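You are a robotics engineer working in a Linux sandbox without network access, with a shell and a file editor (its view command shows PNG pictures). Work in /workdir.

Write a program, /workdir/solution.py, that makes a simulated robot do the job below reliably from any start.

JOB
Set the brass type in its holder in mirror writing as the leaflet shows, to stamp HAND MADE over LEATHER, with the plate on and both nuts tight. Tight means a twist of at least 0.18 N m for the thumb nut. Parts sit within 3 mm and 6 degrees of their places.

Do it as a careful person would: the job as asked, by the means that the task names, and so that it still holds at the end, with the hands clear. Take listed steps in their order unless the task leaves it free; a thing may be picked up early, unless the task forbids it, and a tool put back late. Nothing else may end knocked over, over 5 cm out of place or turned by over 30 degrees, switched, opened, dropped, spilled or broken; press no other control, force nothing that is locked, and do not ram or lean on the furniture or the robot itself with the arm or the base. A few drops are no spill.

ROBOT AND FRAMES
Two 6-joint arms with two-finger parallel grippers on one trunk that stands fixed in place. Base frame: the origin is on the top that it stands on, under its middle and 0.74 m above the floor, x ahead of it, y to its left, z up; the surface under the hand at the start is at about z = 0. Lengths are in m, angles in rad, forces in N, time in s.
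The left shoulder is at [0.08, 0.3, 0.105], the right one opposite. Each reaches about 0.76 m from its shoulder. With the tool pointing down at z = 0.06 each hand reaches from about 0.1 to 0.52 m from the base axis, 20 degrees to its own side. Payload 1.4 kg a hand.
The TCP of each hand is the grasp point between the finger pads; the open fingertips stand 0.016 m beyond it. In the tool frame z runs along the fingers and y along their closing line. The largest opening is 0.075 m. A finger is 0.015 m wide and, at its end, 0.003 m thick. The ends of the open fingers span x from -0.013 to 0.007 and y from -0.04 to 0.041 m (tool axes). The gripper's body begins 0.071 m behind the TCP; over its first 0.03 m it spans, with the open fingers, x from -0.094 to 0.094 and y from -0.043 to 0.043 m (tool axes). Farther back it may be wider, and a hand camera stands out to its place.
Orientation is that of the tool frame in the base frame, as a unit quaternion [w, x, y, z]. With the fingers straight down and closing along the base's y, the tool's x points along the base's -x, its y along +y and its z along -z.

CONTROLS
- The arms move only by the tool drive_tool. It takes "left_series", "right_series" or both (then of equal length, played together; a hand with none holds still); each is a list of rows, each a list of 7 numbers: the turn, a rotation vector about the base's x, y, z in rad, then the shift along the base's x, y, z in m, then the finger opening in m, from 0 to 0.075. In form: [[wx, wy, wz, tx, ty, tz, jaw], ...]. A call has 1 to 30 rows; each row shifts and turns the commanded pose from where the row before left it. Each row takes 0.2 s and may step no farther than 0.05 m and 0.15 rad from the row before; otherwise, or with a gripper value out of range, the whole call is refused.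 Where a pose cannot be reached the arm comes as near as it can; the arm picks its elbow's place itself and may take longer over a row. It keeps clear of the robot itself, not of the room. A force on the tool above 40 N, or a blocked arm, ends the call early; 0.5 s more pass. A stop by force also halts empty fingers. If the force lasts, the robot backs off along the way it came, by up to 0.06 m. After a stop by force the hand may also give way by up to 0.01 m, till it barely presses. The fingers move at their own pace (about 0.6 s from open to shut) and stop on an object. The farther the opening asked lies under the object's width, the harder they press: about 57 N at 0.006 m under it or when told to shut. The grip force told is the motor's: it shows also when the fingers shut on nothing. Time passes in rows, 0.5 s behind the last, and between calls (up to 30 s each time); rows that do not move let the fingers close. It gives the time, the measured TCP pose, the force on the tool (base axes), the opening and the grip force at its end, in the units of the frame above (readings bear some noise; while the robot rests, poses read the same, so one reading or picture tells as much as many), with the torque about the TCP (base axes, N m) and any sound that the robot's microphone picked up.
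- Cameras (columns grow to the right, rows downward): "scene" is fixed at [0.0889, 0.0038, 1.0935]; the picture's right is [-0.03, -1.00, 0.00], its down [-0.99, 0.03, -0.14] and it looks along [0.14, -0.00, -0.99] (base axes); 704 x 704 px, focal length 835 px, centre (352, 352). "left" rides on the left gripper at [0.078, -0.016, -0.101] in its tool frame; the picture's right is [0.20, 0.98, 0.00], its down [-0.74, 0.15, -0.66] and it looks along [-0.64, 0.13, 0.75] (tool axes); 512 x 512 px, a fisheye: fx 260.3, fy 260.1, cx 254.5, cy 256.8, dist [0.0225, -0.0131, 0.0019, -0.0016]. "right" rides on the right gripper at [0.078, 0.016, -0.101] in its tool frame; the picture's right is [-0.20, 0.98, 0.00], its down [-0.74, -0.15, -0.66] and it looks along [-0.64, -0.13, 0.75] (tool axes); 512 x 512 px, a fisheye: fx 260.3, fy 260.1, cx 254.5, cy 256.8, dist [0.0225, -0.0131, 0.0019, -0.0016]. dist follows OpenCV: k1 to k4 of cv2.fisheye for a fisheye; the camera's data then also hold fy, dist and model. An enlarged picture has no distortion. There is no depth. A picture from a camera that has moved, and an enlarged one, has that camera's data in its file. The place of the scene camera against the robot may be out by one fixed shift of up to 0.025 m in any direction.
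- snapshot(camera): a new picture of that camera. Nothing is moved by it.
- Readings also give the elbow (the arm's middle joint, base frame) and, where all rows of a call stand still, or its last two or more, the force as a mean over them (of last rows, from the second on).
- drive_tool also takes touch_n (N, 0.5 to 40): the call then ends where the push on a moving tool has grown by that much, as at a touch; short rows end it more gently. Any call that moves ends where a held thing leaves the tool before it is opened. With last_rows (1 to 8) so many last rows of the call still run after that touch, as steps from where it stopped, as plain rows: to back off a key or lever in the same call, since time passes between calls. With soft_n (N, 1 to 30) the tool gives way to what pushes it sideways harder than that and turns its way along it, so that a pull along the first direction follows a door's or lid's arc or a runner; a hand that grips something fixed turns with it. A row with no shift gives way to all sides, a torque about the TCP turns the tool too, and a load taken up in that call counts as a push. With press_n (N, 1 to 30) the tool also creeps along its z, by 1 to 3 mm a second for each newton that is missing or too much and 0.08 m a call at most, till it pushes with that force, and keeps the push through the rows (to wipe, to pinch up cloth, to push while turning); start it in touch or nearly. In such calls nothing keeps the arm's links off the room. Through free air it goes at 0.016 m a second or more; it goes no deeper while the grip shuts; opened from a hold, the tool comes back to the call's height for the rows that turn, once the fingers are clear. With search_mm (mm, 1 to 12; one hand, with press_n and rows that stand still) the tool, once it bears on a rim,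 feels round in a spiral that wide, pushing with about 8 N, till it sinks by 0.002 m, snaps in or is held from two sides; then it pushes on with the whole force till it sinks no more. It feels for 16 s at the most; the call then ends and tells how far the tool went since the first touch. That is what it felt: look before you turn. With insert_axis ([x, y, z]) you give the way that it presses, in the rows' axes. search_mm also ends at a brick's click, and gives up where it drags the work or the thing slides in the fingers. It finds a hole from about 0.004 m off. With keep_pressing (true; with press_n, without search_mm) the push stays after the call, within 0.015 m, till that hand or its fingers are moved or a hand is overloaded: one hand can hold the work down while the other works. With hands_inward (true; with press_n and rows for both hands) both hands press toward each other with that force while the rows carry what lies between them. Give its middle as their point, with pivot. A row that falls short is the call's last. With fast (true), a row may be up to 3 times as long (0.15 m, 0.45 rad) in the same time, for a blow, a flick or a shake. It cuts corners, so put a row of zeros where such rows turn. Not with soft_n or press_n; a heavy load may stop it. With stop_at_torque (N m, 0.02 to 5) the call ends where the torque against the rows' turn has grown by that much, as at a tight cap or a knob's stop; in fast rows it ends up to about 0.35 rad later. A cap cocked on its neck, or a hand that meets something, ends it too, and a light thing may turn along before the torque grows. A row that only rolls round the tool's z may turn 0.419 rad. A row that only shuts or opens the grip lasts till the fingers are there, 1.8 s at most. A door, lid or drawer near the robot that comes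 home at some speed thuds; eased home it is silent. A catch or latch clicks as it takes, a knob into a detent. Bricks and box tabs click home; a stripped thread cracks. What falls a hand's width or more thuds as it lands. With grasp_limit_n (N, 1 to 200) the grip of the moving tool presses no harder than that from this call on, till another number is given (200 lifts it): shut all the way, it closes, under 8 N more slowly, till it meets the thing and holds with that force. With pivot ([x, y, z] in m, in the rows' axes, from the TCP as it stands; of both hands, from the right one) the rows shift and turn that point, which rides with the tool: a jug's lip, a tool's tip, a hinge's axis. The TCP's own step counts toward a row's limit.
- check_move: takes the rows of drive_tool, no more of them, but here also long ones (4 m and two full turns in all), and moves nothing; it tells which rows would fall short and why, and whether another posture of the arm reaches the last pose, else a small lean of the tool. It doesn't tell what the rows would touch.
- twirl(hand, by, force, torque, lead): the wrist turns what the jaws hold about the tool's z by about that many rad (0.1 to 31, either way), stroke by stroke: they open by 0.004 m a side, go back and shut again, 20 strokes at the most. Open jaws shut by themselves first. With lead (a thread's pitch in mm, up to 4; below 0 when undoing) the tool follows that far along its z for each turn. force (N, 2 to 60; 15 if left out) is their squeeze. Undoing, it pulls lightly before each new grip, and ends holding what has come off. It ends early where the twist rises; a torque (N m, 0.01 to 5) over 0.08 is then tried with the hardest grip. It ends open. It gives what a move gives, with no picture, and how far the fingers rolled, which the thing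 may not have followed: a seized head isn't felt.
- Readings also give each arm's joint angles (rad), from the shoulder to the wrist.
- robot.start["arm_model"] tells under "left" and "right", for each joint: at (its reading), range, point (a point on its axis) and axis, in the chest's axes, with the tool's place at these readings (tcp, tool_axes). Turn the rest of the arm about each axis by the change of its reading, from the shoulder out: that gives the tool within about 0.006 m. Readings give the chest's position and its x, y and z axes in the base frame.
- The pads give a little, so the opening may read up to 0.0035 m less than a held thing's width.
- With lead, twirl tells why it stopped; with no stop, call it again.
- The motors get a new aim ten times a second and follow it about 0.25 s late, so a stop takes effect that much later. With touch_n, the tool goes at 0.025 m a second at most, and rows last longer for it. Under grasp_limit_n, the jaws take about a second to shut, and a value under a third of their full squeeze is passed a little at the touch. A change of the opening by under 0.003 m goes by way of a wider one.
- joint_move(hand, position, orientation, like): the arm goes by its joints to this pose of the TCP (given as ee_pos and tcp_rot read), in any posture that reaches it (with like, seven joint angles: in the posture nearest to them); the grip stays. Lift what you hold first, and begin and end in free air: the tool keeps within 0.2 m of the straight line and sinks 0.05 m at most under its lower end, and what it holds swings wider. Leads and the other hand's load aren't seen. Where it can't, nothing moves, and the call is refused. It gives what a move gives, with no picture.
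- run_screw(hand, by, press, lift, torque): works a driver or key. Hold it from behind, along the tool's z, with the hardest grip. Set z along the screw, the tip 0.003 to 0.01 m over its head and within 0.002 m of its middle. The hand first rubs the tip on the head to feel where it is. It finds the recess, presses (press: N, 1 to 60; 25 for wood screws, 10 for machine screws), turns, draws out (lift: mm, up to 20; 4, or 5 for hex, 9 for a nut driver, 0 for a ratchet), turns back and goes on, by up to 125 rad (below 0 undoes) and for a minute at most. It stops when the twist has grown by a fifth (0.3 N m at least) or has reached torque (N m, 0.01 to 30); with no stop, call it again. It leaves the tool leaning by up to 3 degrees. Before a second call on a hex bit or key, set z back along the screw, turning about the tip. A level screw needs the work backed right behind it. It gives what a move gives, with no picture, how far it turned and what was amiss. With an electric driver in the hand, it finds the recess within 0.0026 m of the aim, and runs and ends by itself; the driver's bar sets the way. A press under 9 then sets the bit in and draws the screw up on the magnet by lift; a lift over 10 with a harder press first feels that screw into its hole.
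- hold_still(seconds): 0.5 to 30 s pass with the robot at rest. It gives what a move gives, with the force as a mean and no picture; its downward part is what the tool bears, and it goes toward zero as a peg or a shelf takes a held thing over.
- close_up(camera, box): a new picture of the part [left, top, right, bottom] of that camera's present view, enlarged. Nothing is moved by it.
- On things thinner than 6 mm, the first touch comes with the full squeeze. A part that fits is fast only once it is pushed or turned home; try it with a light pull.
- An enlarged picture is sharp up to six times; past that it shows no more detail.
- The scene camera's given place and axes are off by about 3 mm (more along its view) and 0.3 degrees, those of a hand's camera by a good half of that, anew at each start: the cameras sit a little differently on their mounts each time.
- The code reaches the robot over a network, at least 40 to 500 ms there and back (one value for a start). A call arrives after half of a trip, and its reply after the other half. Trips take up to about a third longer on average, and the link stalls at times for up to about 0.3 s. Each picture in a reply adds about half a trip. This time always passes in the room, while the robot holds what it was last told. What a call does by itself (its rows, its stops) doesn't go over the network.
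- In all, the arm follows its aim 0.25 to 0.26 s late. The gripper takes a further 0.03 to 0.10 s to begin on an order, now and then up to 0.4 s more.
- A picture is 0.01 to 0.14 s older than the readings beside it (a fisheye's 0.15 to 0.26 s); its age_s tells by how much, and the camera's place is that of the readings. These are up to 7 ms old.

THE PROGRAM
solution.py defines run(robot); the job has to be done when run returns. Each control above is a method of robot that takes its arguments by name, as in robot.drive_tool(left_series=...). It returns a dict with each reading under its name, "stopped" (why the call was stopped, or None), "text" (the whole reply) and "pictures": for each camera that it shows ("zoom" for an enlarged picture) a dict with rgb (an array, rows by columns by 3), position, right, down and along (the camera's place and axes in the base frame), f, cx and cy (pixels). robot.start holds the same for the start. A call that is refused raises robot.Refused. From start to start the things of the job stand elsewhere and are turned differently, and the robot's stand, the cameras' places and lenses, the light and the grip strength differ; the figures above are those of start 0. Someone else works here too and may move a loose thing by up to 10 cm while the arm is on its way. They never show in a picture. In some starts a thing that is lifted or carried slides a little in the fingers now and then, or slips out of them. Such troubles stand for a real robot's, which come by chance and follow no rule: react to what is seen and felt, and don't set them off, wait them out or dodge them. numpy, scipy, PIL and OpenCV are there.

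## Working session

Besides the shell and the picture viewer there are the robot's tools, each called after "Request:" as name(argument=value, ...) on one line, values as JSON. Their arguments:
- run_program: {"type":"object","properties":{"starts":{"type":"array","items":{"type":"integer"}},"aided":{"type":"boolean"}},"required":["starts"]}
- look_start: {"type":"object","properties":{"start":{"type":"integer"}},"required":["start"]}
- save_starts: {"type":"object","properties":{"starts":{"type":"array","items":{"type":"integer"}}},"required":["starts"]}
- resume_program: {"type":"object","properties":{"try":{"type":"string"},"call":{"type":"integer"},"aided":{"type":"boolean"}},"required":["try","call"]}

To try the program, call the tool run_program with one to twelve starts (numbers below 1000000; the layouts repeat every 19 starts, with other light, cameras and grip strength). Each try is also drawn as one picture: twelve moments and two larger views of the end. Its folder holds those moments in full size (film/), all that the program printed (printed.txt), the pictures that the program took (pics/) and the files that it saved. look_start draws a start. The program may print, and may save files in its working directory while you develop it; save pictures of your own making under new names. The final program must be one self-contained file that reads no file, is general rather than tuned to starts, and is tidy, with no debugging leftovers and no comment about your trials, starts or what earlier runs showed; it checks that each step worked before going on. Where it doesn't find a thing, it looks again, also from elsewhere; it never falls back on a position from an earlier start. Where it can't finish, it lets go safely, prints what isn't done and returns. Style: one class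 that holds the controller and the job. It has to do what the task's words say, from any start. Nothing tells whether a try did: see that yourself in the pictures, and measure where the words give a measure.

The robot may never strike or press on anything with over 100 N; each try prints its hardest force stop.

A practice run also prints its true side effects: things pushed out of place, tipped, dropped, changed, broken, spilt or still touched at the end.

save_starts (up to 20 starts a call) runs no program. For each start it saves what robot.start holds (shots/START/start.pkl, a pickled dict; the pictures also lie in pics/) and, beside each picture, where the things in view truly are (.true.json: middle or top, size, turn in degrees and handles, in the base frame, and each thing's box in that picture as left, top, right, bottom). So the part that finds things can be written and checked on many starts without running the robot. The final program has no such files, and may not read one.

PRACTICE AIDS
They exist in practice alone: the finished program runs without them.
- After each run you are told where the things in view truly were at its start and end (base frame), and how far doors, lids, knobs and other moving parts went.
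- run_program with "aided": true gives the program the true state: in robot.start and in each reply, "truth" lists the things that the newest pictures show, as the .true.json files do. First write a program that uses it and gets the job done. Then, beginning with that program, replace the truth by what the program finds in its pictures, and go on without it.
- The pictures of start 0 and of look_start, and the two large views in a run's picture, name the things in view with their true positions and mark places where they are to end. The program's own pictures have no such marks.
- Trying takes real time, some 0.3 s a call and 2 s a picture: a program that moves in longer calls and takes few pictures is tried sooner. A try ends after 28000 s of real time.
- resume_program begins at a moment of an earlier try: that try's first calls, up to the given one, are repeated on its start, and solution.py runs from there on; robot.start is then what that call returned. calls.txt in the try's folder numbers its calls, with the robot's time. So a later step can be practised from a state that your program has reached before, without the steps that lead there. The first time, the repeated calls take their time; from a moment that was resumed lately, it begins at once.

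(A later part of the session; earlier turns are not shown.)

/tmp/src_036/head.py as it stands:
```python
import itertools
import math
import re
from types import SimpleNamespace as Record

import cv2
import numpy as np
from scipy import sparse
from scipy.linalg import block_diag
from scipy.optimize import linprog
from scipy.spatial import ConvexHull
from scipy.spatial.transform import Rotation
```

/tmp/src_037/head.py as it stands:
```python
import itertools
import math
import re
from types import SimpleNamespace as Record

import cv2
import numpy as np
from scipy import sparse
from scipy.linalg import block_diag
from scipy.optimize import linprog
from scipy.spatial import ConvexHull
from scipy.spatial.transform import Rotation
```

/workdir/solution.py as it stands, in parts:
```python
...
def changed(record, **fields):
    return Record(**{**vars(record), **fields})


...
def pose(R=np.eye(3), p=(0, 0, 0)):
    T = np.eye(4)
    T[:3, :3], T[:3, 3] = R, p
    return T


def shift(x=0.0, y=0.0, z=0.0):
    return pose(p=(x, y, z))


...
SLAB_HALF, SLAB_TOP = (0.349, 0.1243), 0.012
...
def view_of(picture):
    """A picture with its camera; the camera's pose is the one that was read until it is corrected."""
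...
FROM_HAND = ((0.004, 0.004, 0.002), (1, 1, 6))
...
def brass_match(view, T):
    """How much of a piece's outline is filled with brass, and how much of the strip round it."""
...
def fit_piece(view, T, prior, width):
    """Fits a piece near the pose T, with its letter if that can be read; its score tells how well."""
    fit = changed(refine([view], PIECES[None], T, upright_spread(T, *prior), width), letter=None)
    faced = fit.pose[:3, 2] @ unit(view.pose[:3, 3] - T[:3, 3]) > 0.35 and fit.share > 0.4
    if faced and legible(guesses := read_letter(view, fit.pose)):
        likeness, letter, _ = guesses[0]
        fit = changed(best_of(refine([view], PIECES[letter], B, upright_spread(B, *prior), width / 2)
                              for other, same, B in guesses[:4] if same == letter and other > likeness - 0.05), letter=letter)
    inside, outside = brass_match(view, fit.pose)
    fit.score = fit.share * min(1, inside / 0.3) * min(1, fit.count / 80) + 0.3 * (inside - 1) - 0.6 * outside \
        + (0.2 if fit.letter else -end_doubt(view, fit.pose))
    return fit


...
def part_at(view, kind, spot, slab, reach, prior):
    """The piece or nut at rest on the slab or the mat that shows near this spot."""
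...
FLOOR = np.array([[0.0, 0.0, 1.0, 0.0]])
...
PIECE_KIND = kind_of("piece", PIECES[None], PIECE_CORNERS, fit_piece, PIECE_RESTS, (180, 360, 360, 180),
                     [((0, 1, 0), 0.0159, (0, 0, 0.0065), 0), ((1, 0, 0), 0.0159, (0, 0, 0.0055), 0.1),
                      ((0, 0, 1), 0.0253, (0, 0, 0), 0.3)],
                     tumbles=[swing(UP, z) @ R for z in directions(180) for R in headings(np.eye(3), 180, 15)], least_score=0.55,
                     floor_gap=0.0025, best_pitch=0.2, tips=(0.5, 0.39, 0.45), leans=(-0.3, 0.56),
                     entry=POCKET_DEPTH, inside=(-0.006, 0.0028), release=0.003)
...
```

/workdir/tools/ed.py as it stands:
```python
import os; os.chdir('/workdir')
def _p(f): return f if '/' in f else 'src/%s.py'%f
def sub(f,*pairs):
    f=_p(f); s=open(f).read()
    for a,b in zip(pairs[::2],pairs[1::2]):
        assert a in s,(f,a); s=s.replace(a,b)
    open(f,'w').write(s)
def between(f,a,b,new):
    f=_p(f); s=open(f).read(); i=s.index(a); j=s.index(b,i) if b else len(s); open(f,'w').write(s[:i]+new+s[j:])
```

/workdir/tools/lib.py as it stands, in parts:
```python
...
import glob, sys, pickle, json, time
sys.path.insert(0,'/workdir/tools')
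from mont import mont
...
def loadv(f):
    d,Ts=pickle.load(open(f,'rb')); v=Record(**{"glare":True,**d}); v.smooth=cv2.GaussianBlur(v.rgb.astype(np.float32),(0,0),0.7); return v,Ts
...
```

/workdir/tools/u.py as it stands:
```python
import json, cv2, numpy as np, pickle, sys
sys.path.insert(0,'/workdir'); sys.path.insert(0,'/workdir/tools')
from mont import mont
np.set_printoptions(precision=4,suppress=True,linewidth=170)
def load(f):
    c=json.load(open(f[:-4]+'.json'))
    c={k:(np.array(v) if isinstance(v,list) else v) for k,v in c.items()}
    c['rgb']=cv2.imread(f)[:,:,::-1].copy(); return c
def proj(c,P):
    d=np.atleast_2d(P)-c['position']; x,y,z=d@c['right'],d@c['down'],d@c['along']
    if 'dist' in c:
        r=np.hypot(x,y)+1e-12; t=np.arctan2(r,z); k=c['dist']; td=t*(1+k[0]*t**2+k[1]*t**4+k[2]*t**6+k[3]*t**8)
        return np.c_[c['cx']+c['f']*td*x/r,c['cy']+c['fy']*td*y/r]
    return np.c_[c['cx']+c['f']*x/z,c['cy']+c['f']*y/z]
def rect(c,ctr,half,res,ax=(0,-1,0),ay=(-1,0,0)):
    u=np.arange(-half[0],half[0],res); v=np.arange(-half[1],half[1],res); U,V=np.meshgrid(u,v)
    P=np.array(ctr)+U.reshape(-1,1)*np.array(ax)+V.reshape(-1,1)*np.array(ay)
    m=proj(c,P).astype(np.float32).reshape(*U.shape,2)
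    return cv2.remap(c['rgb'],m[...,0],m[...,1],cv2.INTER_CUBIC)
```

```bash
cd /workdir; sed -n 60,90p src/e_find.py; sed -n 158,330p src/e_find.py; for d in runs/*; do echo "$(stat -c '%y' $d | cut -c1-19) $d $(grep -c . $d/calls.txt 2>/dev/null)"; done | sort | tail -110
```

```text
    likeness, letter, _ = guesses[0]
    return likeness > max(0.76, next(other for other, rival, _ in guesses if rival != letter) + 0.035)


def brassiness(view, image):
    """How much each colour is like brass (0 to 1); where the view allows for glare, pale colours count too."""
    red, green, blue = np.moveaxis(image, -1, 0)
    yellow = (red - blue) / (red + green + blue + 40) * (green > 0.6 * red)
    if view.glare:
        return np.maximum((yellow - 0.02) / 0.05, (np.minimum(red, green) - 200) / 25).clip(0, 1)
    return ((yellow - 0.07) / 0.07).clip(0, 1)


def colours(view, points):
    return sample(view.smooth, pixels(view, points)[None])[0]


def brass_spots(view, z, masks, faces=()):
    """The middles, at the height z, of the piece-sized patches of brass in the view's part of the table.

    Brass on the masks does not count, but for more of it on the faces than a letter accounts for.
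    """
    cell = 0.002
    brass, shown = flatten(changed(view, smooth=brassiness(view, view.smooth)), shift(z=z), view.low, view.high, cell)
    masked, on_face = (hidden(solids, grid_on(shift(z=z), view.low, view.high, cell), view.pose[:3, 3])
                       for solids in (masks, faces))
    brass = shown * np.where(masked, (2 * brass - 1) * on_face, brass)
    near, around = cv2.GaussianBlur(brass, (0, 0), 3), cv2.blur(brass, (41, 41))
    j, i = np.nonzero((near == cv2.dilate(near, np.ones((7, 7)))) & (near > 0.2) & (around < 0.45))
    return at_height(np.c_[i, j] * cell + view.low, z)[np.argsort(-near[j, i])]

        return beyond(slab, SLAB_HALF, T[:3, 3])
    return -beyond(slab, SLAB_HALF, apply(T, kind.corners)).min()


def part_at(view, kind, spot, slab, reach, prior):
    """The piece or nut at rest on the slab or the mat that shows near this spot."""
    cell = max(min(pixel_size(view, spot), 0.0007), 0.0004, reach / 40)
    best = Record(score=-1.0)
    for turns in kind.turns:
        for floor in (0.0, SLAB_TOP):
            poses = [resting(kind.corners, R, along_ray(view, spot, floor - (kind.corners @ R[2]).min()), floor) for R in turns]
            if unsupported(kind, poses[0], slab, floor) < reach + 0.005:
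                for _, T in search(view, kind.shape, poses, reach, cell, 2, 80):
                    fit = kind.fit(view, T, prior, 2 * cell)
                    fit.score -= np.interp(unsupported(kind, fit.pose, slab, floor), (0.002, 0.008), (0, 0.3))
                    best = max(best, fit, key=lambda fit: fit.score)
        if best.score > 0.85 and best.letter:
            break
    return best


def tumble_templates(kind):
    """For each of the kind's tumbles a row, with cells of a millimetre: its edges by direction, its sides and its face."""
    size = np.full(2, 2 * TEMPLATE_HALF + 1)
    above = Record(pose=pose(np.diag([1, -1, -1]), 0.17 * UP), dist=None, focal=(170, -170), centre=TEMPLATE_HALF,
                   size=size + 9, blockers=[])
    rows = []
    for T in map(pose, kind.tumbles):
        points, along, _ = seen_edges(above, NUT_KNURLED if kind is NUT_KIND else kind.shape, T)
        uv, ahead = (pixels(above, apply(T, p)) for p in (points, points + 1e-4 * along))
        layers = np.zeros((10, *size), np.float32)
        np.add.at(layers, (way_of(ahead - uv), *np.round(uv).astype(int).T[::-1]), 1 / crowding(uv, 0.8))
        face = at_height(rectangle((0.0075, 0.0075)), PIECE_SHOULDER) * (T[2, 2] > 0.1)
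        for layer, corners in zip(layers[8:], (kind.corners, face)):
            cv2.fillConvexPoly(layer, cv2.convexHull(np.int32(8 * pixels(above, apply(T, corners)))), 1.0, shift=3)
        layers[8] -= layers[9]
        rows.append(sparse.csr_matrix(layers.ravel()))
    return sparse.vstack(rows)


def tumble_search(view, kind, middle, reach):
    """The poses round the middle, turned any way, that match the picture's edges and its brass best, as (score, pose)."""
    kind.templates = tumble_templates(kind) if kind.templates is None else kind.templates
    n, plane = round(reach / MM), pose(swing(UP, unit(view.pose[:3, 3] - middle)), middle)
    grid = (plane, np.full(2, -TEMPLATE_HALF - n) * MM, np.full(2, TEMPLATE_HALF + n + 0.5) * MM, MM)
    image, shown = flatten(view, *grid, view.blockers)
    brass, odd = brassiness(view, image), ~covered(view, view.decoys, grid_on(*grid))
    colour = np.array([np.minimum(2 * brass - 1, 0.2 + odd), 0.6 * brass * odd]) * 0.06 * (kind is PIECE_KIND)
    layers = np.float32(np.r_[edge_maps(image, shown) * (0.6 + 0.4 * odd) - 0.12, colour] * shown)
    windows = np.lib.stride_tricks.sliding_window_view(layers, (2 * n + 1, 2 * n + 1), (1, 2))
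    scores = kind.templates @ windows.reshape(-1, (2 * n + 1) ** 2)
    j, i = np.divmod(scores.argmax(1), 2 * n + 1)
    return [(scores[k].max(), plane @ pose(kind.tumbles[k], ((i[k] - n) * MM, (j[k] - n) * MM, 0)))
            for k in np.argsort(-scores.max(1))[:60]]


def part_askew(view, kind, eye, spot, reach):
    """The piece or nut, turned any way, that shows near the ray from the eye through the spot."""
    view, ground = changed(view, glare=False), placed(np.eye(4), view.ground, 0.004)

    def footing(T):
        """One if a part with this pose would rest on something, less if it would hang in the air or be inside,
        and zero if it would hide what plainly shows."""
        if hidden(placed(T, kind.shape.solids), view.plain, view.pose[:3, 3]).sum() > 1:
            return 0.0
        below = hidden(ground, T[:3, 3] - 0.012 * UP, T[:3, 3])
        return 1.0 if below and distance(view.ground, T[:3, 3]) > 0.0015 else 0.65

    middles = [m for m in (eye + np.outer((HEIGHTS - eye[2]) / (spot[2] - eye[2]), spot - eye)) if in_view(view, pixels(view, m))]
    found = [(score * footing(T), T) for middle in middles for score, T in tumble_search(view, kind, middle, reach)]
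    starts, best = [], Record(score=-1.0, worth=0.0)
    for _, T in sorted(found, key=lambda f: -f[0]):
        if len(starts) < 24 and not any(alike(kind, T, B) for B in starts):
            starts.append(T)
            fit = kind.fit(view, T, ASKEW, 0.0018)
            fit.worth = worth_of(view, kind, fit) * footing(fit.pose)
            best = fit if fit.worth > max(best.worth, 25) else best
    return best


def worth_of(view, kind, fit):
    """How much of the picture a part's fit explains, and how well."""
    return evidence(view, PIECES[fit.letter] if kind is PIECE_KIND else kind.shape, fit.pose) * max(0.0, fit.score)


def alike(kind, A, B):
    """Whether a piece or a nut looks much the same in the two poses."""
    same = np.diag(A[:3, :3].T @ B[:3, :3])
    return apart(A, B) < 0.015 and (min(abs(same[0]), same[2]) if kind is PIECE_KIND else abs(same[2])) > 0.94


def same_way_up(before, T):
    """A nut's pose T, with the same face as its top as in the pose before; one on edge falls on the face that leads."""
    top = before[:3, 2] - UP * (before[:3, 2] @ (T - before)[:3, 3]) / NUT_RADIUS * (abs(before[2, 2]) < 0.3)
    return T @ OVERTURN if top @ T[:3, 2] < -0.4 else T


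def nut_spots(view, z):
    """The places at the height z in the view's part of the table that show a nut's outline, as (score, place)."""
    found, bare, size = [], changed(view, blockers=[]), view.high - view.low
    counts = np.ceil(size / 0.09).astype(int)
    for middle in at_height((np.argwhere(np.ones(counts)) + 0.5) / counts * size + view.low, z):
        for turns in NUT_KIND.turns:
            poses = [pose(R, middle) for R in turns]
            found += search(bare, NUT, poses, 0.05, max(0.0007, pixel_size(view, middle)), 2, 70, alone=0.011)
    return [(score, T[:3, 3]) for score, T in found if score > 0.1 and in_sight(view, T[None, :3, 3] + 0.005 * UP)[0]]


def part_for(kind, fit, askew=False):
    """A loose part; it is askew if it does not rest in one of its usual ways."""
    return Record(kind=kind, pose=fit.pose, letter=fit.letter, askew=askew, seen_close=False)


def shows(view, places):
    """At which places of its part of the table the view would show a small part."""
    inside = ((places[:, :2] > view.low) & (places[:, :2] < view.high)).all(1)
    return inside & np.all([in_sight(view, places + d) for d in box_corners(*[(-0.01, 0.01)] * 2, (0.004,))], axis=0)


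def near_any(T, places):
    return any(np.linalg.norm((T[:3, 3] - place)[:2]) < 0.008 for place in places)


def outlines_of(parts, grow):
    return [s for part in parts for s in placed(part.pose, part.kind.shape.solids, grow)]


def rival_of(view, kind, fit, slab):
    """The other kind of small part, and its fit in the same place."""
    other = NUT_KIND if kind is PIECE_KIND else PIECE_KIND
    return other, part_at(view, other, fit.pose[:3, 3], slab, 0.01, AT_REST)


def small_parts(views, slab):
    """The pieces and nuts that the views show at rest on the slab or the mat."""
    parts = []

    def add(view, kind, spot, reach):
        if not covered(view, outlines_of(parts, 0.003), spot[None])[0]:
            fit = part_at(view, kind, spot, slab, reach, AT_REST)
            if fit.score > kind.least_score and not fit.letter:
                kind, fit = max((kind, fit), rival_of(view, kind, fit, slab), key=lambda found: found[1].score)
            if fit.score > kind.least_score + 0.1 and all(apart(fit.pose, p.pose) > 0.015 for p in parts):
                parts.append(part_for(kind, fit))

    for view in views:
        for spot in brass_spots(view, 0.02, view.blockers):
            add(view, PIECE_KIND, spot, 0.014)
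    spots = [(score, spot, view) for view in views for score, spot in nut_spots(view, 0.012)]
    for score, spot, view in sorted(spots, key=lambda s: -s[0])[:40]:
        add(view, NUT_KIND, spot, 0.005)
    return parts


def stray_parts(view, kind):
    """The part of this kind, if any, that the view shows best askew or on top of something, other than its decoys."""
    if kind is PIECE_KIND:
        spots = brass_spots(changed(view, glare=False), 0.0, view.decoys, view.faces)
    else:
        spots = [spot for _, spot in sorted(nut_spots(view, 0.022) + nut_spots(view, 0.042), key=lambda s: -s[0])
                 if not covered(view, view.decoys, spot)]
    fits = [part_askew(view, kind, view.pose[:3, 3], spot, 0.011) for spot in spots[:4]]
    note("askew", kind.name, [(spot.round(3).tolist(), "%.2f %.0f" % (fit.score, fit.worth)) for spot, fit in zip(spots, fits)])
    fits = [fit for fit in fits if fit.score > kind.least_score + 0.05 and distance(view.decoys, fit.pose[:3, 3]) > 0.001]
    return [changed(part_for(kind, fit, askew=True), seen_from=view.pose[:3, 3])
            for fit in sorted(fits, key=lambda fit: fit.worth)[-1:]]


def tint_of(view, points, mix):
    """The usual share of a mix of red, green and blue in the colours at these points."""
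    shades = colours(view, points)
    return float(np.median(shades @ mix / (shades.sum(1) + 40)))

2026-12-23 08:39:30 runs/010_start4 48
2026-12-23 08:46:51 runs/010_start0 230
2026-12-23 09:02:17 runs/011_start0 99
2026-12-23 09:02:54 runs/011_start4 95
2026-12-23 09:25:10 runs/012_start0 40
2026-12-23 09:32:44 runs/013_start0 84
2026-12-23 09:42:03 runs/014_start0 75
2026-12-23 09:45:20 runs/015_start0 90
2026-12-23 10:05:33 runs/016_start4 44
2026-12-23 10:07:35 runs/016_start2 91
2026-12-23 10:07:58 runs/016_start0 99
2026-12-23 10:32:44 runs/017_start0 136
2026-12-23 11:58:45 runs/018_start0 65
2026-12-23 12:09:17 runs/019_start0 58
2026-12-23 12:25:54 runs/020_start0 233
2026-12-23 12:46:12 runs/021_start0 332
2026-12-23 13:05:59 runs/022_start13 190
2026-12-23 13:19:10 runs/022_start5 432
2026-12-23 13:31:03 runs/022_start0 537
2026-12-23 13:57:59 runs/023_start0 352
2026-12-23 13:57:59 runs/023_start1 352
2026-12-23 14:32:47 runs/024_start20 41
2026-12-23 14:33:01 runs/024_start21 44
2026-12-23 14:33:04 runs/024_start19 44
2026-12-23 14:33:04 runs/024_start24 43
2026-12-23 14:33:05 runs/024_start32 44
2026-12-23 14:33:06 runs/024_start34 44
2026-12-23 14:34:40 runs/024_start26 55
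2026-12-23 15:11:45 runs/025_start19 107
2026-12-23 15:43:54 runs/026_start20 520
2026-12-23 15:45:20 runs/026_start19 504
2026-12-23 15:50:36 runs/026_start22 564
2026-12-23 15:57:00 runs/026_start34 771
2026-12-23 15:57:56 runs/026_start26 633
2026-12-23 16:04:12 runs/026_start24 711
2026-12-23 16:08:14 runs/026_start21 825
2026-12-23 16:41:07 runs/026_start32 1392
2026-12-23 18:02:52 runs/027_start21 68
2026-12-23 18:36:20 runs/028_start56 284
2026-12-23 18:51:45 runs/028_start44 507
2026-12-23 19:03:45 runs/028_start54 613
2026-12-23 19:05:24 runs/028_start42 701
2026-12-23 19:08:15 runs/028_start50 722
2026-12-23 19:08:37 runs/028_start55 682
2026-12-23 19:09:01 runs/028_start46 716
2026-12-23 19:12:03 runs/028_start48 715
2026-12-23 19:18:44 runs/028_start49 862
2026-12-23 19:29:29 runs/028_start52 909
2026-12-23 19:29:43 runs/028_start47 701
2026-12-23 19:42:54 runs/030_start0 12
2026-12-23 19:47:27 runs/031_start1 420
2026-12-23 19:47:27 runs/031_start2 550
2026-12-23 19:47:28 runs/031_start0 426
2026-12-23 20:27:49 runs/032_start71 102
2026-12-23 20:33:06 runs/032_start118 163
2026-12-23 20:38:52 runs/032_start70 351
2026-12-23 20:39:14 runs/032_start72 355
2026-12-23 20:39:16 runs/032_start58 297
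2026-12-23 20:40:21 runs/032_start64 344
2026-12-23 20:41:08 runs/032_start60 404
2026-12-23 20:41:37 runs/032_start107 315
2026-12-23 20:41:39 runs/032_start54 354
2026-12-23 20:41:45 runs/032_start47 334
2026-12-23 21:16:44 runs/033_start70 256
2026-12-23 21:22:20 runs/033_start2 231
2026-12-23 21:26:46 runs/033_start34 500
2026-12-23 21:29:45 runs/033_start71 373
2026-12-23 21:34:29 runs/033_start72 389
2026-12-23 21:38:53 runs/033_start32 620
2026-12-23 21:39:39 runs/033_start64 598
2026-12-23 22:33:25 runs/034_start227 437
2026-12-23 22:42:12 runs/034_start214 659
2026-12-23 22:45:46 runs/034_start211 676
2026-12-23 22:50:04 runs/034_start223 757
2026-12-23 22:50:47 runs/034_start225 719
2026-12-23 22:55:02 runs/034_start221 930
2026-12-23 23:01:35 runs/034_start222 936
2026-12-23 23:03:26 runs/034_start224 1080
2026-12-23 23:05:57 runs/034_start212 1082
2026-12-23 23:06:33 runs/034_start209 912
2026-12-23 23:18:02 runs/034_start210 972
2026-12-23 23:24:26 runs/034_start216 998
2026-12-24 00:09:01 runs/035_start223 223
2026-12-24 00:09:57 runs/035_start209 305
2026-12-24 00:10:05 runs/035_start210 228
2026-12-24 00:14:17 runs/035_start216 353
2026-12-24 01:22:59 runs/036_start313 661
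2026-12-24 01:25:08 runs/036_start310 710
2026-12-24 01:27:18 runs/036_start312 716
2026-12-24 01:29:57 runs/036_start322 710
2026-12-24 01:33:34 runs/036_start308 797
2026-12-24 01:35:28 runs/036_start315 929
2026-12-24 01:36:06 runs/036_start316 824
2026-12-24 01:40:53 runs/036_start305 924
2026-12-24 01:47:05 runs/036_start317 1128
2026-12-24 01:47:34 runs/036_start314 983
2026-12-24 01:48:44 runs/036_start321 1089
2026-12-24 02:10:02 runs/036_start311 1137
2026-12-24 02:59:23 runs/037_start395 648
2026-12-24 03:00:38 runs/037_start404 606
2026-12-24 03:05:30 runs/037_start399 703
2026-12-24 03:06:17 runs/037_start405 694
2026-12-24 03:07:03 runs/037_start401 669
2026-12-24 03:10:39 runs/037_start397 704
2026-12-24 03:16:45 runs/037_start396 874
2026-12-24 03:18:30 runs/037_start403 808
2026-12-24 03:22:19 runs/037_start402 1022
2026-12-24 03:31:02 runs/037_start394 907
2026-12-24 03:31:45 runs/037_start400 921
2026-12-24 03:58:59 runs/037_start398 1346
```

```bash
cd /workdir; cat > /tmp/fix.py <<'E'
import sys; sys.path.insert(0,'/workdir/tools')
from ed import *
sub('e_find', """    inside, outside = brass_match(view, fit.pose)
    fit.score = fit.share * min(1, inside""", """    inside, outside = brass_match(view, fit.pose)
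    if outside > 0.5:                                                           # in a warm light the ground passes for pale brass
        inside, outside = brass_match(changed(view, glare=False), fit.pose)
    fit.score = fit.share * min(1, inside""")
E
python3 /tmp/fix.py; grep -n "PATIENCE" src/*.py | head; awk '{ if (length($0)>m) m=length($0) } END {print m}' solution.py; head -c 900 tools/lib.py; echo; cat tools/build.sh; ls tools; ls shots | wc -l
for n in $(ls runs/037_start398/pics/*.png | sort -V | awk 'NR%60==0'); do stat -c '%y %n' $n | cut -c12-19,36-; done; tail -2 runs/037_start398/calls.txt | cut -c1-200;  tail -2 runs/037_start395/calls.txt | cut -c1-200; cat runs/037_start395/printed.txt | head -40
```

```text
src/f_hand.py:215:PATIENCE = 30       # so many steps in a row may bring the job no further
src/j_job.py:361:        while self.undone() and idle < PATIENCE:
132
import os; os.environ['OMP_NUM_THREADS']='1'; os.environ['OPENBLAS_NUM_THREADS']='1'
import glob, sys, pickle, json, time
sys.path.insert(0,'/workdir/tools')
from mont import mont
from u import load
_src=''.join(open(_f).read() for _f in ['/workdir/src/head.py']+sorted(glob.glob('/workdir/src/[a-z]_*.py')))
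_f='/tmp/cat_src.py'; open(_f,'w').write(_src); exec(compile(_src,_f,'exec'))
def quatR(q): return Rotation.from_quat([q[1],q[2],q[3],q[0]]).as_matrix()
def draw(view,shape,T,size=400,pad=1.3,im=None,col=(0,255,0)):
    P,_,_=seen_edges(view,shape,T); P=P if len(P) else shape.points; uv=pixels(view,apply(T,P)); ok=in_view(view,uv)
    if ok.any(): uv=uv[ok]
    c=(uv.min(0)+uv.max(0))/2; h=max((uv.max(0)-uv.min(0)).max()/2*pad,10); s=size/(2*h)
    M=np.array([[s,0,size/2-s*c[0]],[0,s,size/2-s*c[1]]]); im=cv2.warpAffine(np.ascontiguousarray(view.rgb[:,:,::-1]),M,(size,size),flags=cv2.
#!/bin/sh
# build.sh [dev files...]: dev build;  build.sh final: the clean program
cd /workdir
if [ "$1" = final ]; then cat src/head.py src/[a-z]_*.py | grep -vE '^\s*(note|shot)\(' > solution.py
else cat src/head.py src/[a-z]_*.py dev/notes.py "$@" > solution.py; fi
python3 -c "import ast;ast.parse(open('/workdir/solution.py').read())" && wc -l solution.py
build.sh
ease.py
ed.py
jobat.py
lg.sh
lg2.sh
lib.py
lint.py
mon.sh
mont.py
p1.py
p2.py
p3.py
p3.sh
raw.py
state.py
u.py
39
00:00:00 runs/037_start398/pics/172_zoom.png
00:00:00 runs/037_start398/pics/395_zoom.png
00:00:00 runs/037_start398/pics/555_zoom.png
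00:00:00 runs/037_start398/pics/756_right.png
00:00:00 runs/037_start398/pics/885_right.png
00:00:00 runs/037_start398/pics/1040_zoom.png
00:00:00 runs/037_start398/pics/1271_zoom.png
1345 3116.7 s drive_tool
1346 3118.6 s drive_tool
647 1340.3 s drive_tool
648 1341.5 s drive_tool
A step has failed: a piece is not where it was.
Not done: set the type E A D N H E E *; put the plate on; tighten 2 of the nuts.
```

```bash
cd /workdir; cat > /tmp/w2.py <<'E'
exec(open('/workdir/tools/lib.py').read())
def pic(f):
    j=json.load(open(f[:-3]+'json')); return {**j,'rgb':cv2.imread(f)[:,:,::-1].copy()}
for n in (260,270,282,317,331,402,486,523):
    v=view_of(pic(f'/workdir/runs/037_start395/pics/{n}_zoom.png')); v.ground=[FLOOR]
    c=v.pose[:3,3]; d=v.pose[:3,:3]@np.r_[(v.size*(.5,.55)-v.centre)/v.focal,1]; spot=c+d*(0.024-c[2])/d[2]
    slab=shift(*spot[:2],SLAB_TOP)
    f=part_at(v,PIECE_KIND,spot,slab,0.016,FROM_HAND); print(n,f.letter,'%.2f'%f.score,np.round(brass_match(v,f.pose),2))
for run in sorted(glob.glob('/workdir/runs/03[46]_*')):
    o=[]
    for f in sorted(glob.glob(run+'/v*_rel.pkl'))[:40:2]:
        v,Ts=loadv(f)
        if Ts and v.dist is None: o.append(brass_match(v,Ts[0])[1])
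    print(run[-12:],'outside median %.2f max %.2f, over 0.5: %d of %d'%(np.median(o),max(o),sum(x>.5 for x in o),len(o)))
E
timeout 150 python3 /tmp/w2.py; sh tools/build.sh final; python3 tools/lint.py; diff solution.py /tmp/solution_037.py; sed -n 345,400p src/j_job.py
```

```text
260 * 1.11 [1.   0.94]
270 * 1.17 [1.   0.91]
282 * 1.17 [1.   0.92]
317 * 1.10 [0.98 0.9 ]
331 * 1.09 [0.98 0.95]
402 * 1.05 [0.74 0.93]
486 * 1.10 [0.92 0.92]
523 * 1.13 [1.   0.87]
034_start209 outside median 0.00 max 0.07, over 0.5: 0 of 20
034_start210 outside median 0.00 max 0.24, over 0.5: 0 of 19
034_start211 outside median 0.00 max 0.00, over 0.5: 0 of 17
034_start212 outside median 0.00 max 0.06, over 0.5: 0 of 20
034_start214 outside median 0.00 max 0.05, over 0.5: 0 of 16
034_start216 outside median 0.00 max 0.01, over 0.5: 0 of 16
034_start221 outside median 0.00 max 0.00, over 0.5: 0 of 20
034_start222 outside median 0.00 max 0.00, over 0.5: 0 of 19
034_start223 outside median 0.00 max 0.02, over 0.5: 0 of 19
034_start224 outside median 0.00 max 0.00, over 0.5: 0 of 20
034_start225 outside median 0.00 max 0.00, over 0.5: 0 of 15
034_start227 outside median 0.00 max 0.05, over 0.5: 0 of 9
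036_start305 outside median 0.00 max 0.40, over 0.5: 0 of 20
036_start308 outside median 0.00 max 0.02, over 0.5: 0 of 20
036_start310 outside median 0.00 max 0.00, over 0.5: 0 of 15
036_start311 outside median 0.00 max 0.54, over 0.5: 1 of 18
036_start312 outside median 0.00 max 0.00, over 0.5: 0 of 18
036_start313 outside median 0.00 max 0.00, over 0.5: 0 of 18
036_start314 outside median 0.00 max 0.33, over 0.5: 0 of 20
036_start315 outside median 0.00 max 0.00, over 0.5: 0 of 19
036_start316 outside median 0.00 max 0.03, over 0.5: 0 of 19
036_start317 outside median 0.00 max 0.01, over 0.5: 0 of 19
036_start321 outside median 0.00 max 0.09, over 0.5: 0 of 19
036_start322 outside median 0.00 max 0.04, over 0.5: 0 of 16
2646 solution.py
undefined set()
unused ['__init__']
stored, never read set()
fields never read {None, 'rgb'}
long [(1886, 132)] 43 2647
classes ['Trouble', 'TypeSetter']
784,785d783
<     if outside > 0.5:                                                           # in a warm light the ground passes for pale brass
<         inside, outside = brass_match(changed(view, glare=False), fit.pose)
        """Does the actions in turn; tells whether all have worked."""
        try:
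            for action in actions:
                action()
        except (Trouble, self.robot.Refused) as trouble:
            note("TROUBLE", trouble)
            print(f"A step has failed: {trouble}.")
            for arm in (arm for arm in self.arms if not arm.parked):
                self.shunned.append((arm.name, arm.q))
                self.type_checked &= not self.by_holder(true_tool(arm, arm.q))
            return False
        return True

    def run(self):
        self.attempt(self.swing_aside)
        in_order, furthest, idle = False, 0, 0
        while self.undone() and idle < PATIENCE:
            in_order = self.attempt(self.step) if in_order else self.attempt(self.recover, self.survey)
            progress = len(self.filled) + self.plate_on + sum(1 + tight for tight in self.nuts_on.values())
            furthest, idle = max(furthest, progress), 0 if progress > furthest else idle + 1
            self.unrest = 0.08 * max(0, idle - 2)
        if not self.attempt(self.recover, self.park):
            self.attempt(self.recover, self.park)
        undone = "; ".join(self.undone())
        print(f"Not done: {undone}." if undone else "The type is set, the plate is on and both nuts are tight.")


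def run(robot):
    TypeSetter(robot).run()
```

```bash
cd /workdir; cp solution.py /tmp/solution_fix.py; grep -n -i "truth" src/*.py dev/notes.py | cut -c1-170; sed 's/4900/3500/' dev/full.py > dev/short.py; sh tools/build.sh dev/short.py; tail -6 solution.py
```

```text
dev/notes.py:7:DEV=Record(t=0,n=0,t0=time.time(),robot=None,keep=set(),truth=None)
dev/notes.py:24:            with open('raw.pkl','ab') as fh: pickle.dump((DEV.n,k,kw,{a:b for a,b in r.items() if a not in('pictures','truth')}),fh)
2758 solution.py
DEV.keep={'held','rel','nut','plate','sweep','blocked'}
_att=TypeSetter.attempt
def attempt(s,*a):
    if time.time()-DEV.t0>3500: raise RuntimeError('wall clock')
    return _att(s,*a)
TypeSetter.attempt=attempt
```

Request:
run_program(starts=[395,404,401], aided=true)

```text
start 395: the program ran to its end; ended at 1614 s after 879 calls; force stops 0; side effects: none; picture: runs/038_start395/film.png
truly, at the start (base frame, m): type holder middle [0.141, 0.055, 0.015], turned 92.0 degrees; letter h type middle [0.125, -0.181, 0.013], turned -123.0 degrees; letter a type middle [0.329, -0.191, 0.025], turned 171.0 degrees; letter n type middle [0.244, 0.262, 0.025], turned 159.0 degrees; letter d type middle [0.42, 0.272, 0.025], turned 142.0 degrees; letter m type middle [0.215, -0.161, 0.025], turned -155.0 degrees; letter a type middle [0.233, -0.061, 0.025], turned -177.0 degrees; letter d type middle [0.172, 0.279, 0.013], turned 74.0 degrees; letter e type middle [0.173, 0.23, 0.013], turned -102.0 degrees; diamond type middle [0.332, -0.083, 0.025], turned 160.0 degrees; letter l type middle [0.226, 0.08, 0.025], turned -54.0 degrees; letter e type middle [0.33, 0.063, 0.025], turned -53.0 degrees; letter a type middle [0.219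, -0.391, 0.025], turned 114.0 degrees; letter t type middle [0.462, -0.331, 0.013], turned -94.0 degrees; letter h type middle [0.248, -0.217, 0.025], turned 137.0 degrees; letter e type middle [0.465, -0.251, 0.008], turned -16.0 degrees
truly, at the end (base frame, m): type holder middle [0.141, 0.055, 0.015], turned 92.0 degrees; letter h type middle [0.122, 0.131, 0.021], turned -88.0 degrees; letter a type middle [0.122, 0.112, 0.021], turned 92.0 degrees; letter n type middle [0.123, 0.092, 0.021], turned 92.0 degrees; letter d type middle [0.125, -0.002, 0.021], turned 91.0 degrees; letter m type middle [0.125, 0.036, 0.021], turned 91.0 degrees; letter a type middle [0.158, 0.075, 0.021], turned 92.0 degrees; letter d type middle [0.123, 0.074, 0.021], turned 92.0 degrees; letter e type middle [0.126, -0.021, 0.021], turned 92.0 degrees; diamond type middle [0.161, -0.02, 0.021], turned -88.0 degrees; letter l type middle [0.156, 0.113, 0.021], turned 92.0 degrees; letter e type middle [0.159, 0.018, 0.021], turned 92.0 degrees; letter a type middle [0.125, 0.017, 0.021], turned 91.0 degrees; letter t type middle [0.158, 0.056, 0.021], turned 92.0 degrees; letter h type middle [0.159, 0.037, 0.021], turned -89.0 degrees; letter e type middle [0.157, 0.094, 0.021], turned 92.0 degrees
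The type is set, the plate is on and both nuts are tight.

start 404: the program ran to its end; ended at 1223 s after 580 calls; force stops 0; side effects: none; picture: runs/038_start404/film.png
truly, at the start (base frame, m): type holder middle [0.305, -0.045, 0.027], turned -90.0 degrees; letter h type middle [0.474, -0.375, 0.025], turned 83.0 degrees; letter a type middle [0.206, -0.213, 0.009], turned -62.0 degrees; letter n type middle [0.419, 0.187, 0.025], turned 116.0 degrees; letter d type middle [0.246, 0.028, 0.025], turned -59.0 degrees; letter m type middle [0.504, -0.127, 0.013], turned 98.0 degrees; letter a type middle [0.399, 0.285, 0.025], turned 38.0 degrees; letter d type middle [0.48, 0.22, 0.025], turned -121.0 degrees; letter e type middle [0.365, -0.126, 0.025], turned -86.0 degrees; diamond type middle [0.188, 0.182, 0.013], turned 88.0 degrees; letter l type middle [0.267, -0.261, 0.025], turned -53.0 degrees; letter e type middle [0.439, -0.342, 0.025], turned 7.0 degrees; letter a type middle [0.365, 0.083, 0.025], turned -145.0 degrees; letter t type middle [0.497, -0.072, 0.013], turned -105.0 degrees; letter h type middle [0.273, -0.356, 0.025], turned -7.0 degrees; letter e type middle [0.224, -0.256, 0.013], turned 10.0 degrees
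truly, at the end (base frame, m): type holder middle [0.305, -0.045, 0.027], turned -90.0 degrees; letter h type middle [0.288, -0.026, 0.033], turned -91.0 degrees; letter a type middle [0.322, -0.102, 0.033], turned -90.0 degrees; letter n type middle [0.322, -0.083, 0.033], turned 90.0 degrees; letter d type middle [0.322, -0.064, 0.033], turned -90.0 degrees; letter m type middle [0.322, -0.026, 0.033], turned -90.0 degrees; letter a type middle [0.322, -0.007, 0.033], turned -90.0 degrees; letter d type middle [0.322, 0.012, 0.033], turned -90.0 degrees; letter e type middle [0.288, -0.007, 0.033], turned -91.0 degrees; diamond type middle [0.288, 0.031, 0.033], turned 89.0 degrees; letter l type middle [0.288, -0.102, 0.033], turned -90.0 degrees; letter e type middle [0.322, 0.031, 0.033], turned -90.0 degrees; letter a type middle [0.288, -0.064, 0.033], turned -91.0 degrees; letter t type middle [0.288, -0.045, 0.033], turned -90.0 degrees; letter h type middle [0.321, -0.121, 0.033], turned 90.0 degrees; letter e type middle [0.288, -0.083, 0.033], turned -90.0 degrees
The type is set, the plate is on and both nuts are tight.

start 401: the program ran to its end; ended at 1891 s after 844 calls; force stops 0; side effects: none; picture: runs/038_start401/film.png
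truly, at the start (base frame, m): type holder middle [0.305, 0.005, 0.027], turned -90.0 degrees; letter h type middle [0.262, -0.278, 0.025], turned 162.0 degrees; letter a type middle [0.242, -0.068, 0.025], turned -29.0 degrees; letter n type middle [0.51, 0.067, 0.009], turned 114.0 degrees; letter d type middle [0.446, 0.263, 0.025], turned -12.0 degrees; letter m type middle [0.42, 0.374, 0.013], turned -166.0 degrees; letter a type middle [0.223, 0.221, 0.009], turned -158.0 degrees; letter d type middle [0.523, 0.304, 0.008], turned -165.0 degrees; letter e type middle [0.185, 0.15, 0.013], turned -175.0 degrees; diamond type middle [0.214, 0.331, 0.013], turned -107.0 degrees; letter l type middle [0.447, -0.196, 0.025], turned 131.0 degrees; letter e type middle [0.215, -0.195, 0.013], turned -19.0 degrees; letter a type middle [0.204, -0.238, 0.013], turned -177.0 degrees; letter t type middle [0.506, -0.228, 0.013], turned -109.0 degrees; letter h type middle [0.345, -0.369, 0.013], turned 36.0 degrees; letter e type middle [0.187, -0.125, 0.013], turned 77.0 degrees
truly, at the end (base frame, m): type holder middle [0.305, 0.005, 0.027], turned -90.0 degrees; letter h type middle [0.322, -0.071, 0.033], turned 90.0 degrees; letter a type middle [0.288, -0.014, 0.033], turned -90.0 degrees; letter n type middle [0.322, -0.033, 0.033], turned -90.0 degrees; letter d type middle [0.322, -0.014, 0.033], turned -90.0 degrees; letter m type middle [0.323, 0.024, 0.033], turned -90.0 degrees; letter a type middle [0.323, 0.043, 0.033], turned -90.0 degrees; letter d type middle [0.323, 0.062, 0.033], turned -90.0 degrees; letter e type middle [0.323, 0.081, 0.033], turned -90.0 degrees; diamond type middle [0.289, 0.081, 0.033], turned 90.0 degrees; letter l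 type middle [0.288, -0.052, 0.033], turned -90.0 degrees; letter e type middle [0.288, -0.033, 0.033], turned -90.0 degrees; letter a type middle [0.322, -0.052, 0.033], turned -90.0 degrees; letter t type middle [0.289, 0.005, 0.033], turned -90.0 degrees; letter h type middle [0.288, 0.024, 0.033], turned 90.0 degrees; letter e type middle [0.289, 0.043, 0.033], turned -90.0 degrees
A step has failed: a nut is not on its stud.
The type is set, the plate is on and both nuts are tight.
```

```bash
cd /workdir; sh tools/build.sh final; cmp solution.py /tmp/solution_fix.py && echo "final build in place"; python3 tools/lint.py; diff /tmp/solution_037.py solution.py; grep -nE 'note\(|shot\(|DEV|open\(|pickle|truth|wall clock' solution.py; python3 -c "import solution; print(solution.run)"; rm -rf __pycache__; for s in 395 404 401; do echo "== $s"; ls runs/038_start$s runs/038_start$s/film | grep -vE '\.pkl|\.json' | tr '\n' ' ' | cut -c1-600; echo; cat runs/038_start$s/printed.txt | tail -5; grep -hiE "TROUBLE|slip|lost" runs/038_start$s/*.txt | cut -c1-160 | head -12; done
```

```text
2646 solution.py
final build in place
undefined set()
unused ['__init__']
stored, never read set()
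fields never read {None, 'rgb'}
long [(1886, 132)] 43 2647
classes ['Trouble', 'TypeSetter']
783a784,785
>     if outside > 0.5:                                                           # in a warm light the ground passes for pale brass
>         inside, outside = brass_match(changed(view, glare=False), fit.pose)
1558:            return view_of(self.robot.snapshot(camera=name)["pictures"][name])
<function run at 0x7f208492a3e0>
== 395
runs/038_start395: calls.txt film film.png log.txt pics printed.txt s0016_cal.jpg s0019_cal.jpg s0021_cal.jpg s0023_cal.jpg s0026_cal.jpg s0029_cal.jpg s0035_cal.jpg s0038_cal.jpg s0042_cal.jpg s0046_cal.jpg s0049_cal.jpg s0052_cal.jpg s0055_cal.jpg s0058_cal.jpg s0060_rel.jpg s0064_held.jpg s0068_sight.jpg s0073_seated.jpg s0076_rel.jpg s0080_held.jpg s0084_sight.jpg s0089_seated.jpg s0093_rel.jpg s0098_held.jpg s0102_sight.jpg s0107_seated.jpg s0109_rel.jpg s0113_held.jpg s0117_sight.jpg s0122_seated.jpg s0125_rel.jpg s0129_held.jpg s0133_sight.jpg s0138_seated.jpg s0144_rel.jpg s0148_held.j

The type is set, the plate is on and both nuts are tight.
== 404
runs/038_start404: calls.txt film film.png log.txt pics printed.txt s0016_cal.jpg s0020_cal.jpg s0022_cal.jpg s0026_cal.jpg s0028_cal.jpg s0030_cal.jpg s0036_cal.jpg s0040_cal.jpg s0043_cal.jpg s0046_cal.jpg s0050_cal.jpg s0053_cal.jpg s0055_rel.jpg s0059_held.jpg s0061_sight.jpg s0066_seated.jpg s0068_rel.jpg s0072_held.jpg s0074_sight.jpg s0079_seated.jpg s0081_rel.jpg s0085_held.jpg s0087_sight.jpg s0092_seated.jpg s0094_rel.jpg s0098_held.jpg s0100_sight.jpg s0105_seated.jpg s0107_rel.jpg s0111_held.jpg s0115_sight.jpg s0120_seated.jpg s0122_rel.jpg s0126_held.jpg s0130_sight.jpg s0135_sea

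The type is set, the plate is on and both nuts are tight.
== 401
runs/038_start401: calls.txt film film.png log.txt pics printed.txt s0016_cal.jpg s0020_cal.jpg s0022_cal.jpg s0026_cal.jpg s0028_cal.jpg s0030_cal.jpg s0036_cal.jpg s0040_cal.jpg s0042_cal.jpg s0046_cal.jpg s0048_cal.jpg s0050_cal.jpg s0052_rel.jpg s0056_held.jpg s0058_sight.jpg s0063_seated.jpg s0065_rel.jpg s0070_held.jpg s0072_sight.jpg s0077_seated.jpg s0079_rel.jpg s0083_held.jpg s0085_sight.jpg s0090_seated.jpg s0093_rel.jpg s0097_held.jpg s0100_sight.jpg s0105_seated.jpg s0107_rel.jpg s0111_held.jpg s0114_sight.jpg s0119_seated.jpg s0123_rel.jpg s0129_held.jpg s0132_sight.jpg s0137_sea

A step has failed: a nut is not on its stud.
The type is set, the plate is on and both nuts are tight.
475 949/1592/142 TROUBLE a nut is not on its stud
```

View /workdir/runs/038_start395/film.png

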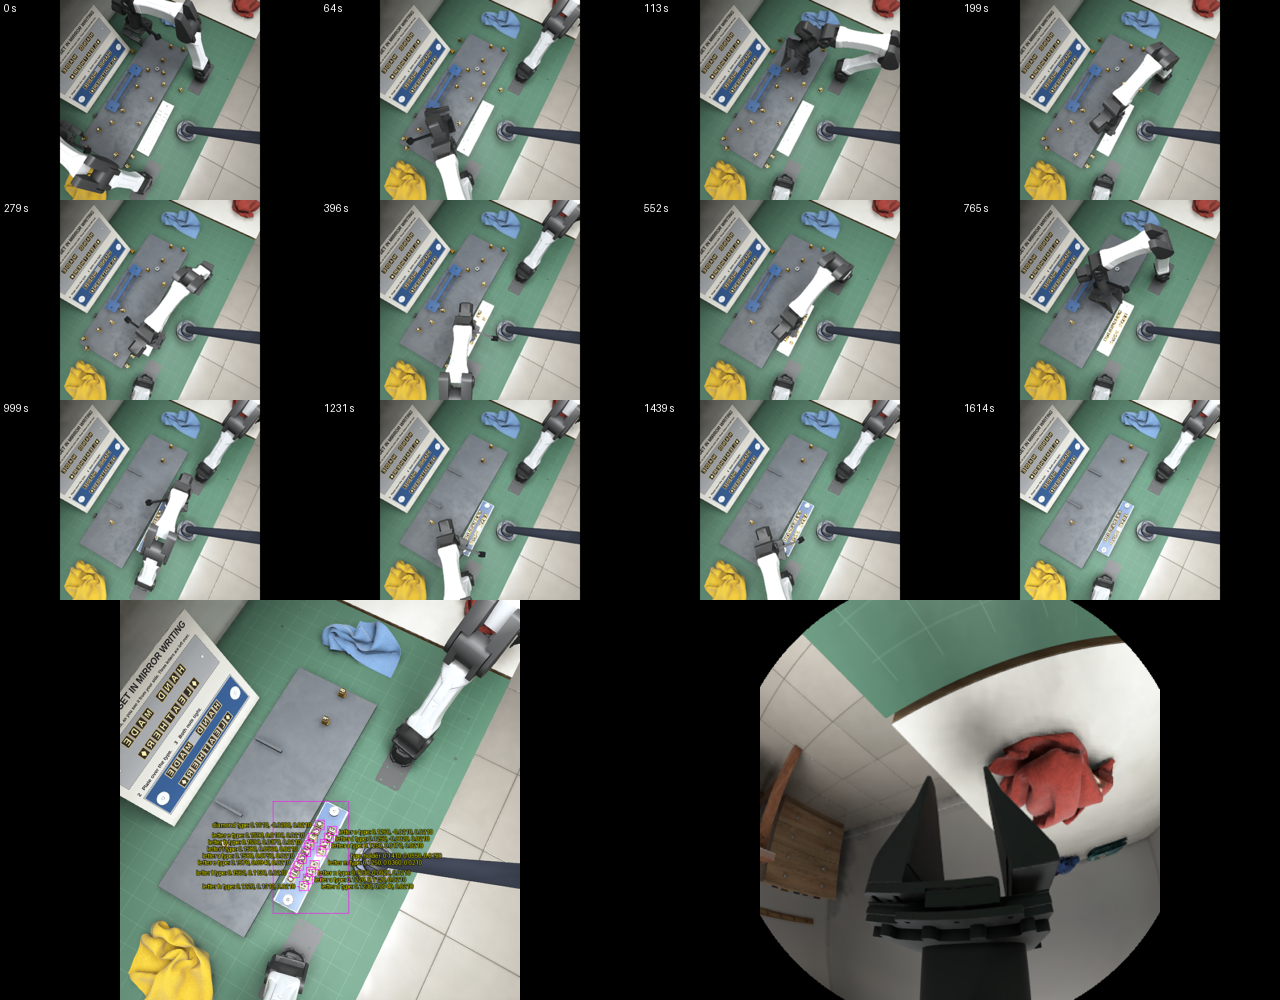

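```bash
cd /workdir; python3 - <<'E'
import cv2, glob, numpy as np
ims=[]
for s in (395,404,401):
    fs=sorted(glob.glob(f'runs/038_start{s}/film/*.*g')); print(s,[f.split('/')[-1] for f in fs][-4:])
    im=cv2.imread(f'runs/038_start{s}/film.png'); h=im.shape[0]
    last=[f for f in fs if 'end' not in f][-1]
    a=cv2.imread(last); ims.append(cv2.resize(a,(640,640),interpolation=cv2.INTER_CUBIC))
cv2.imwrite('/tmp/ends38.png',np.hstack(ims))
E
```

```text
395 ['08_999s.png', '09_1231s.png', '10_1439s.png', '11_1614s.png']
404 ['08_718s.png', '09_942s.png', '10_1050s.png', '11_1223s.png']
401 ['08_1066s.png', '09_1324s.png', '10_1547s.png', '11_1891s.png']
```

View /tmp/ends38.png

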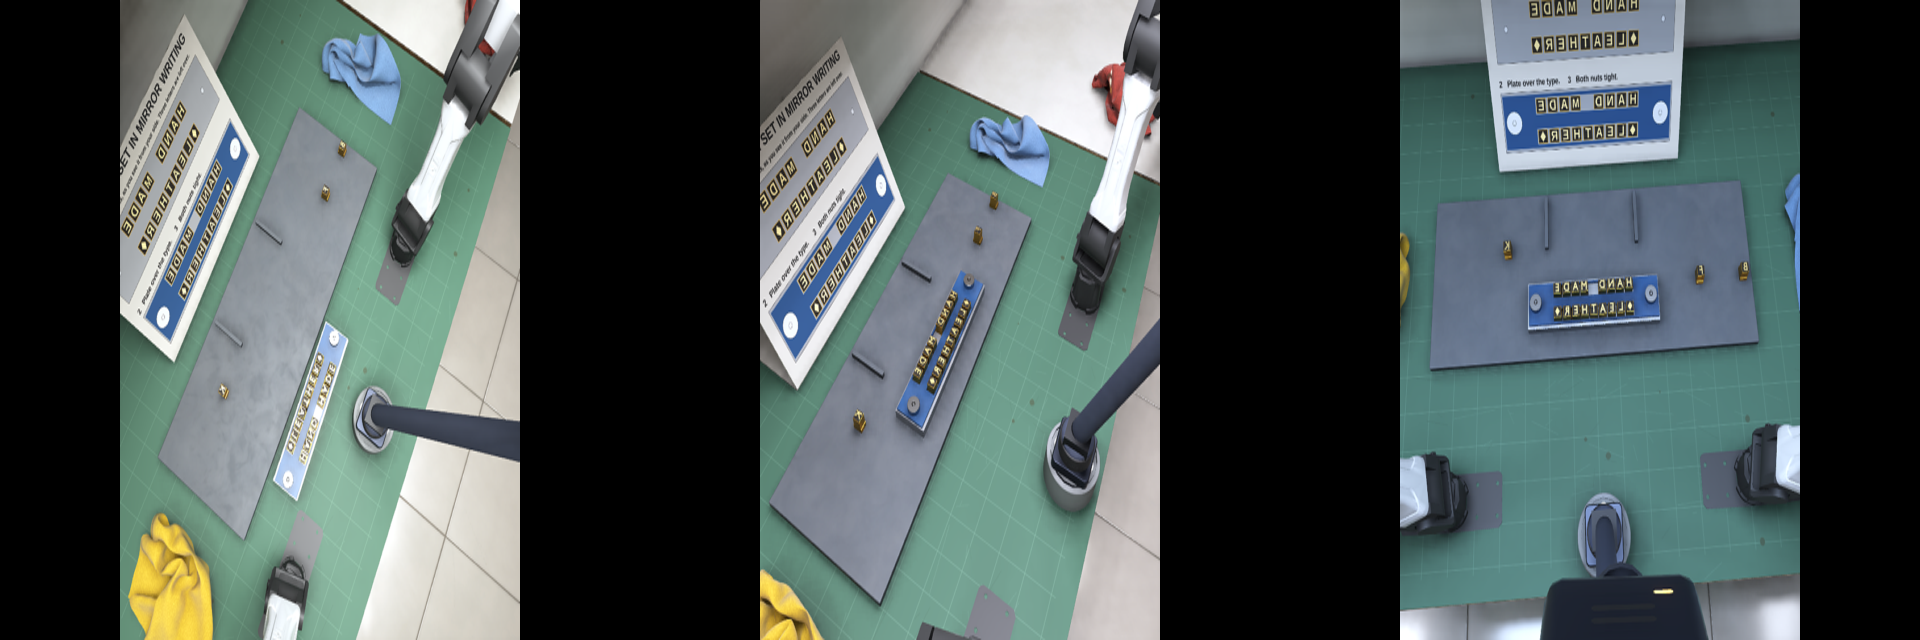

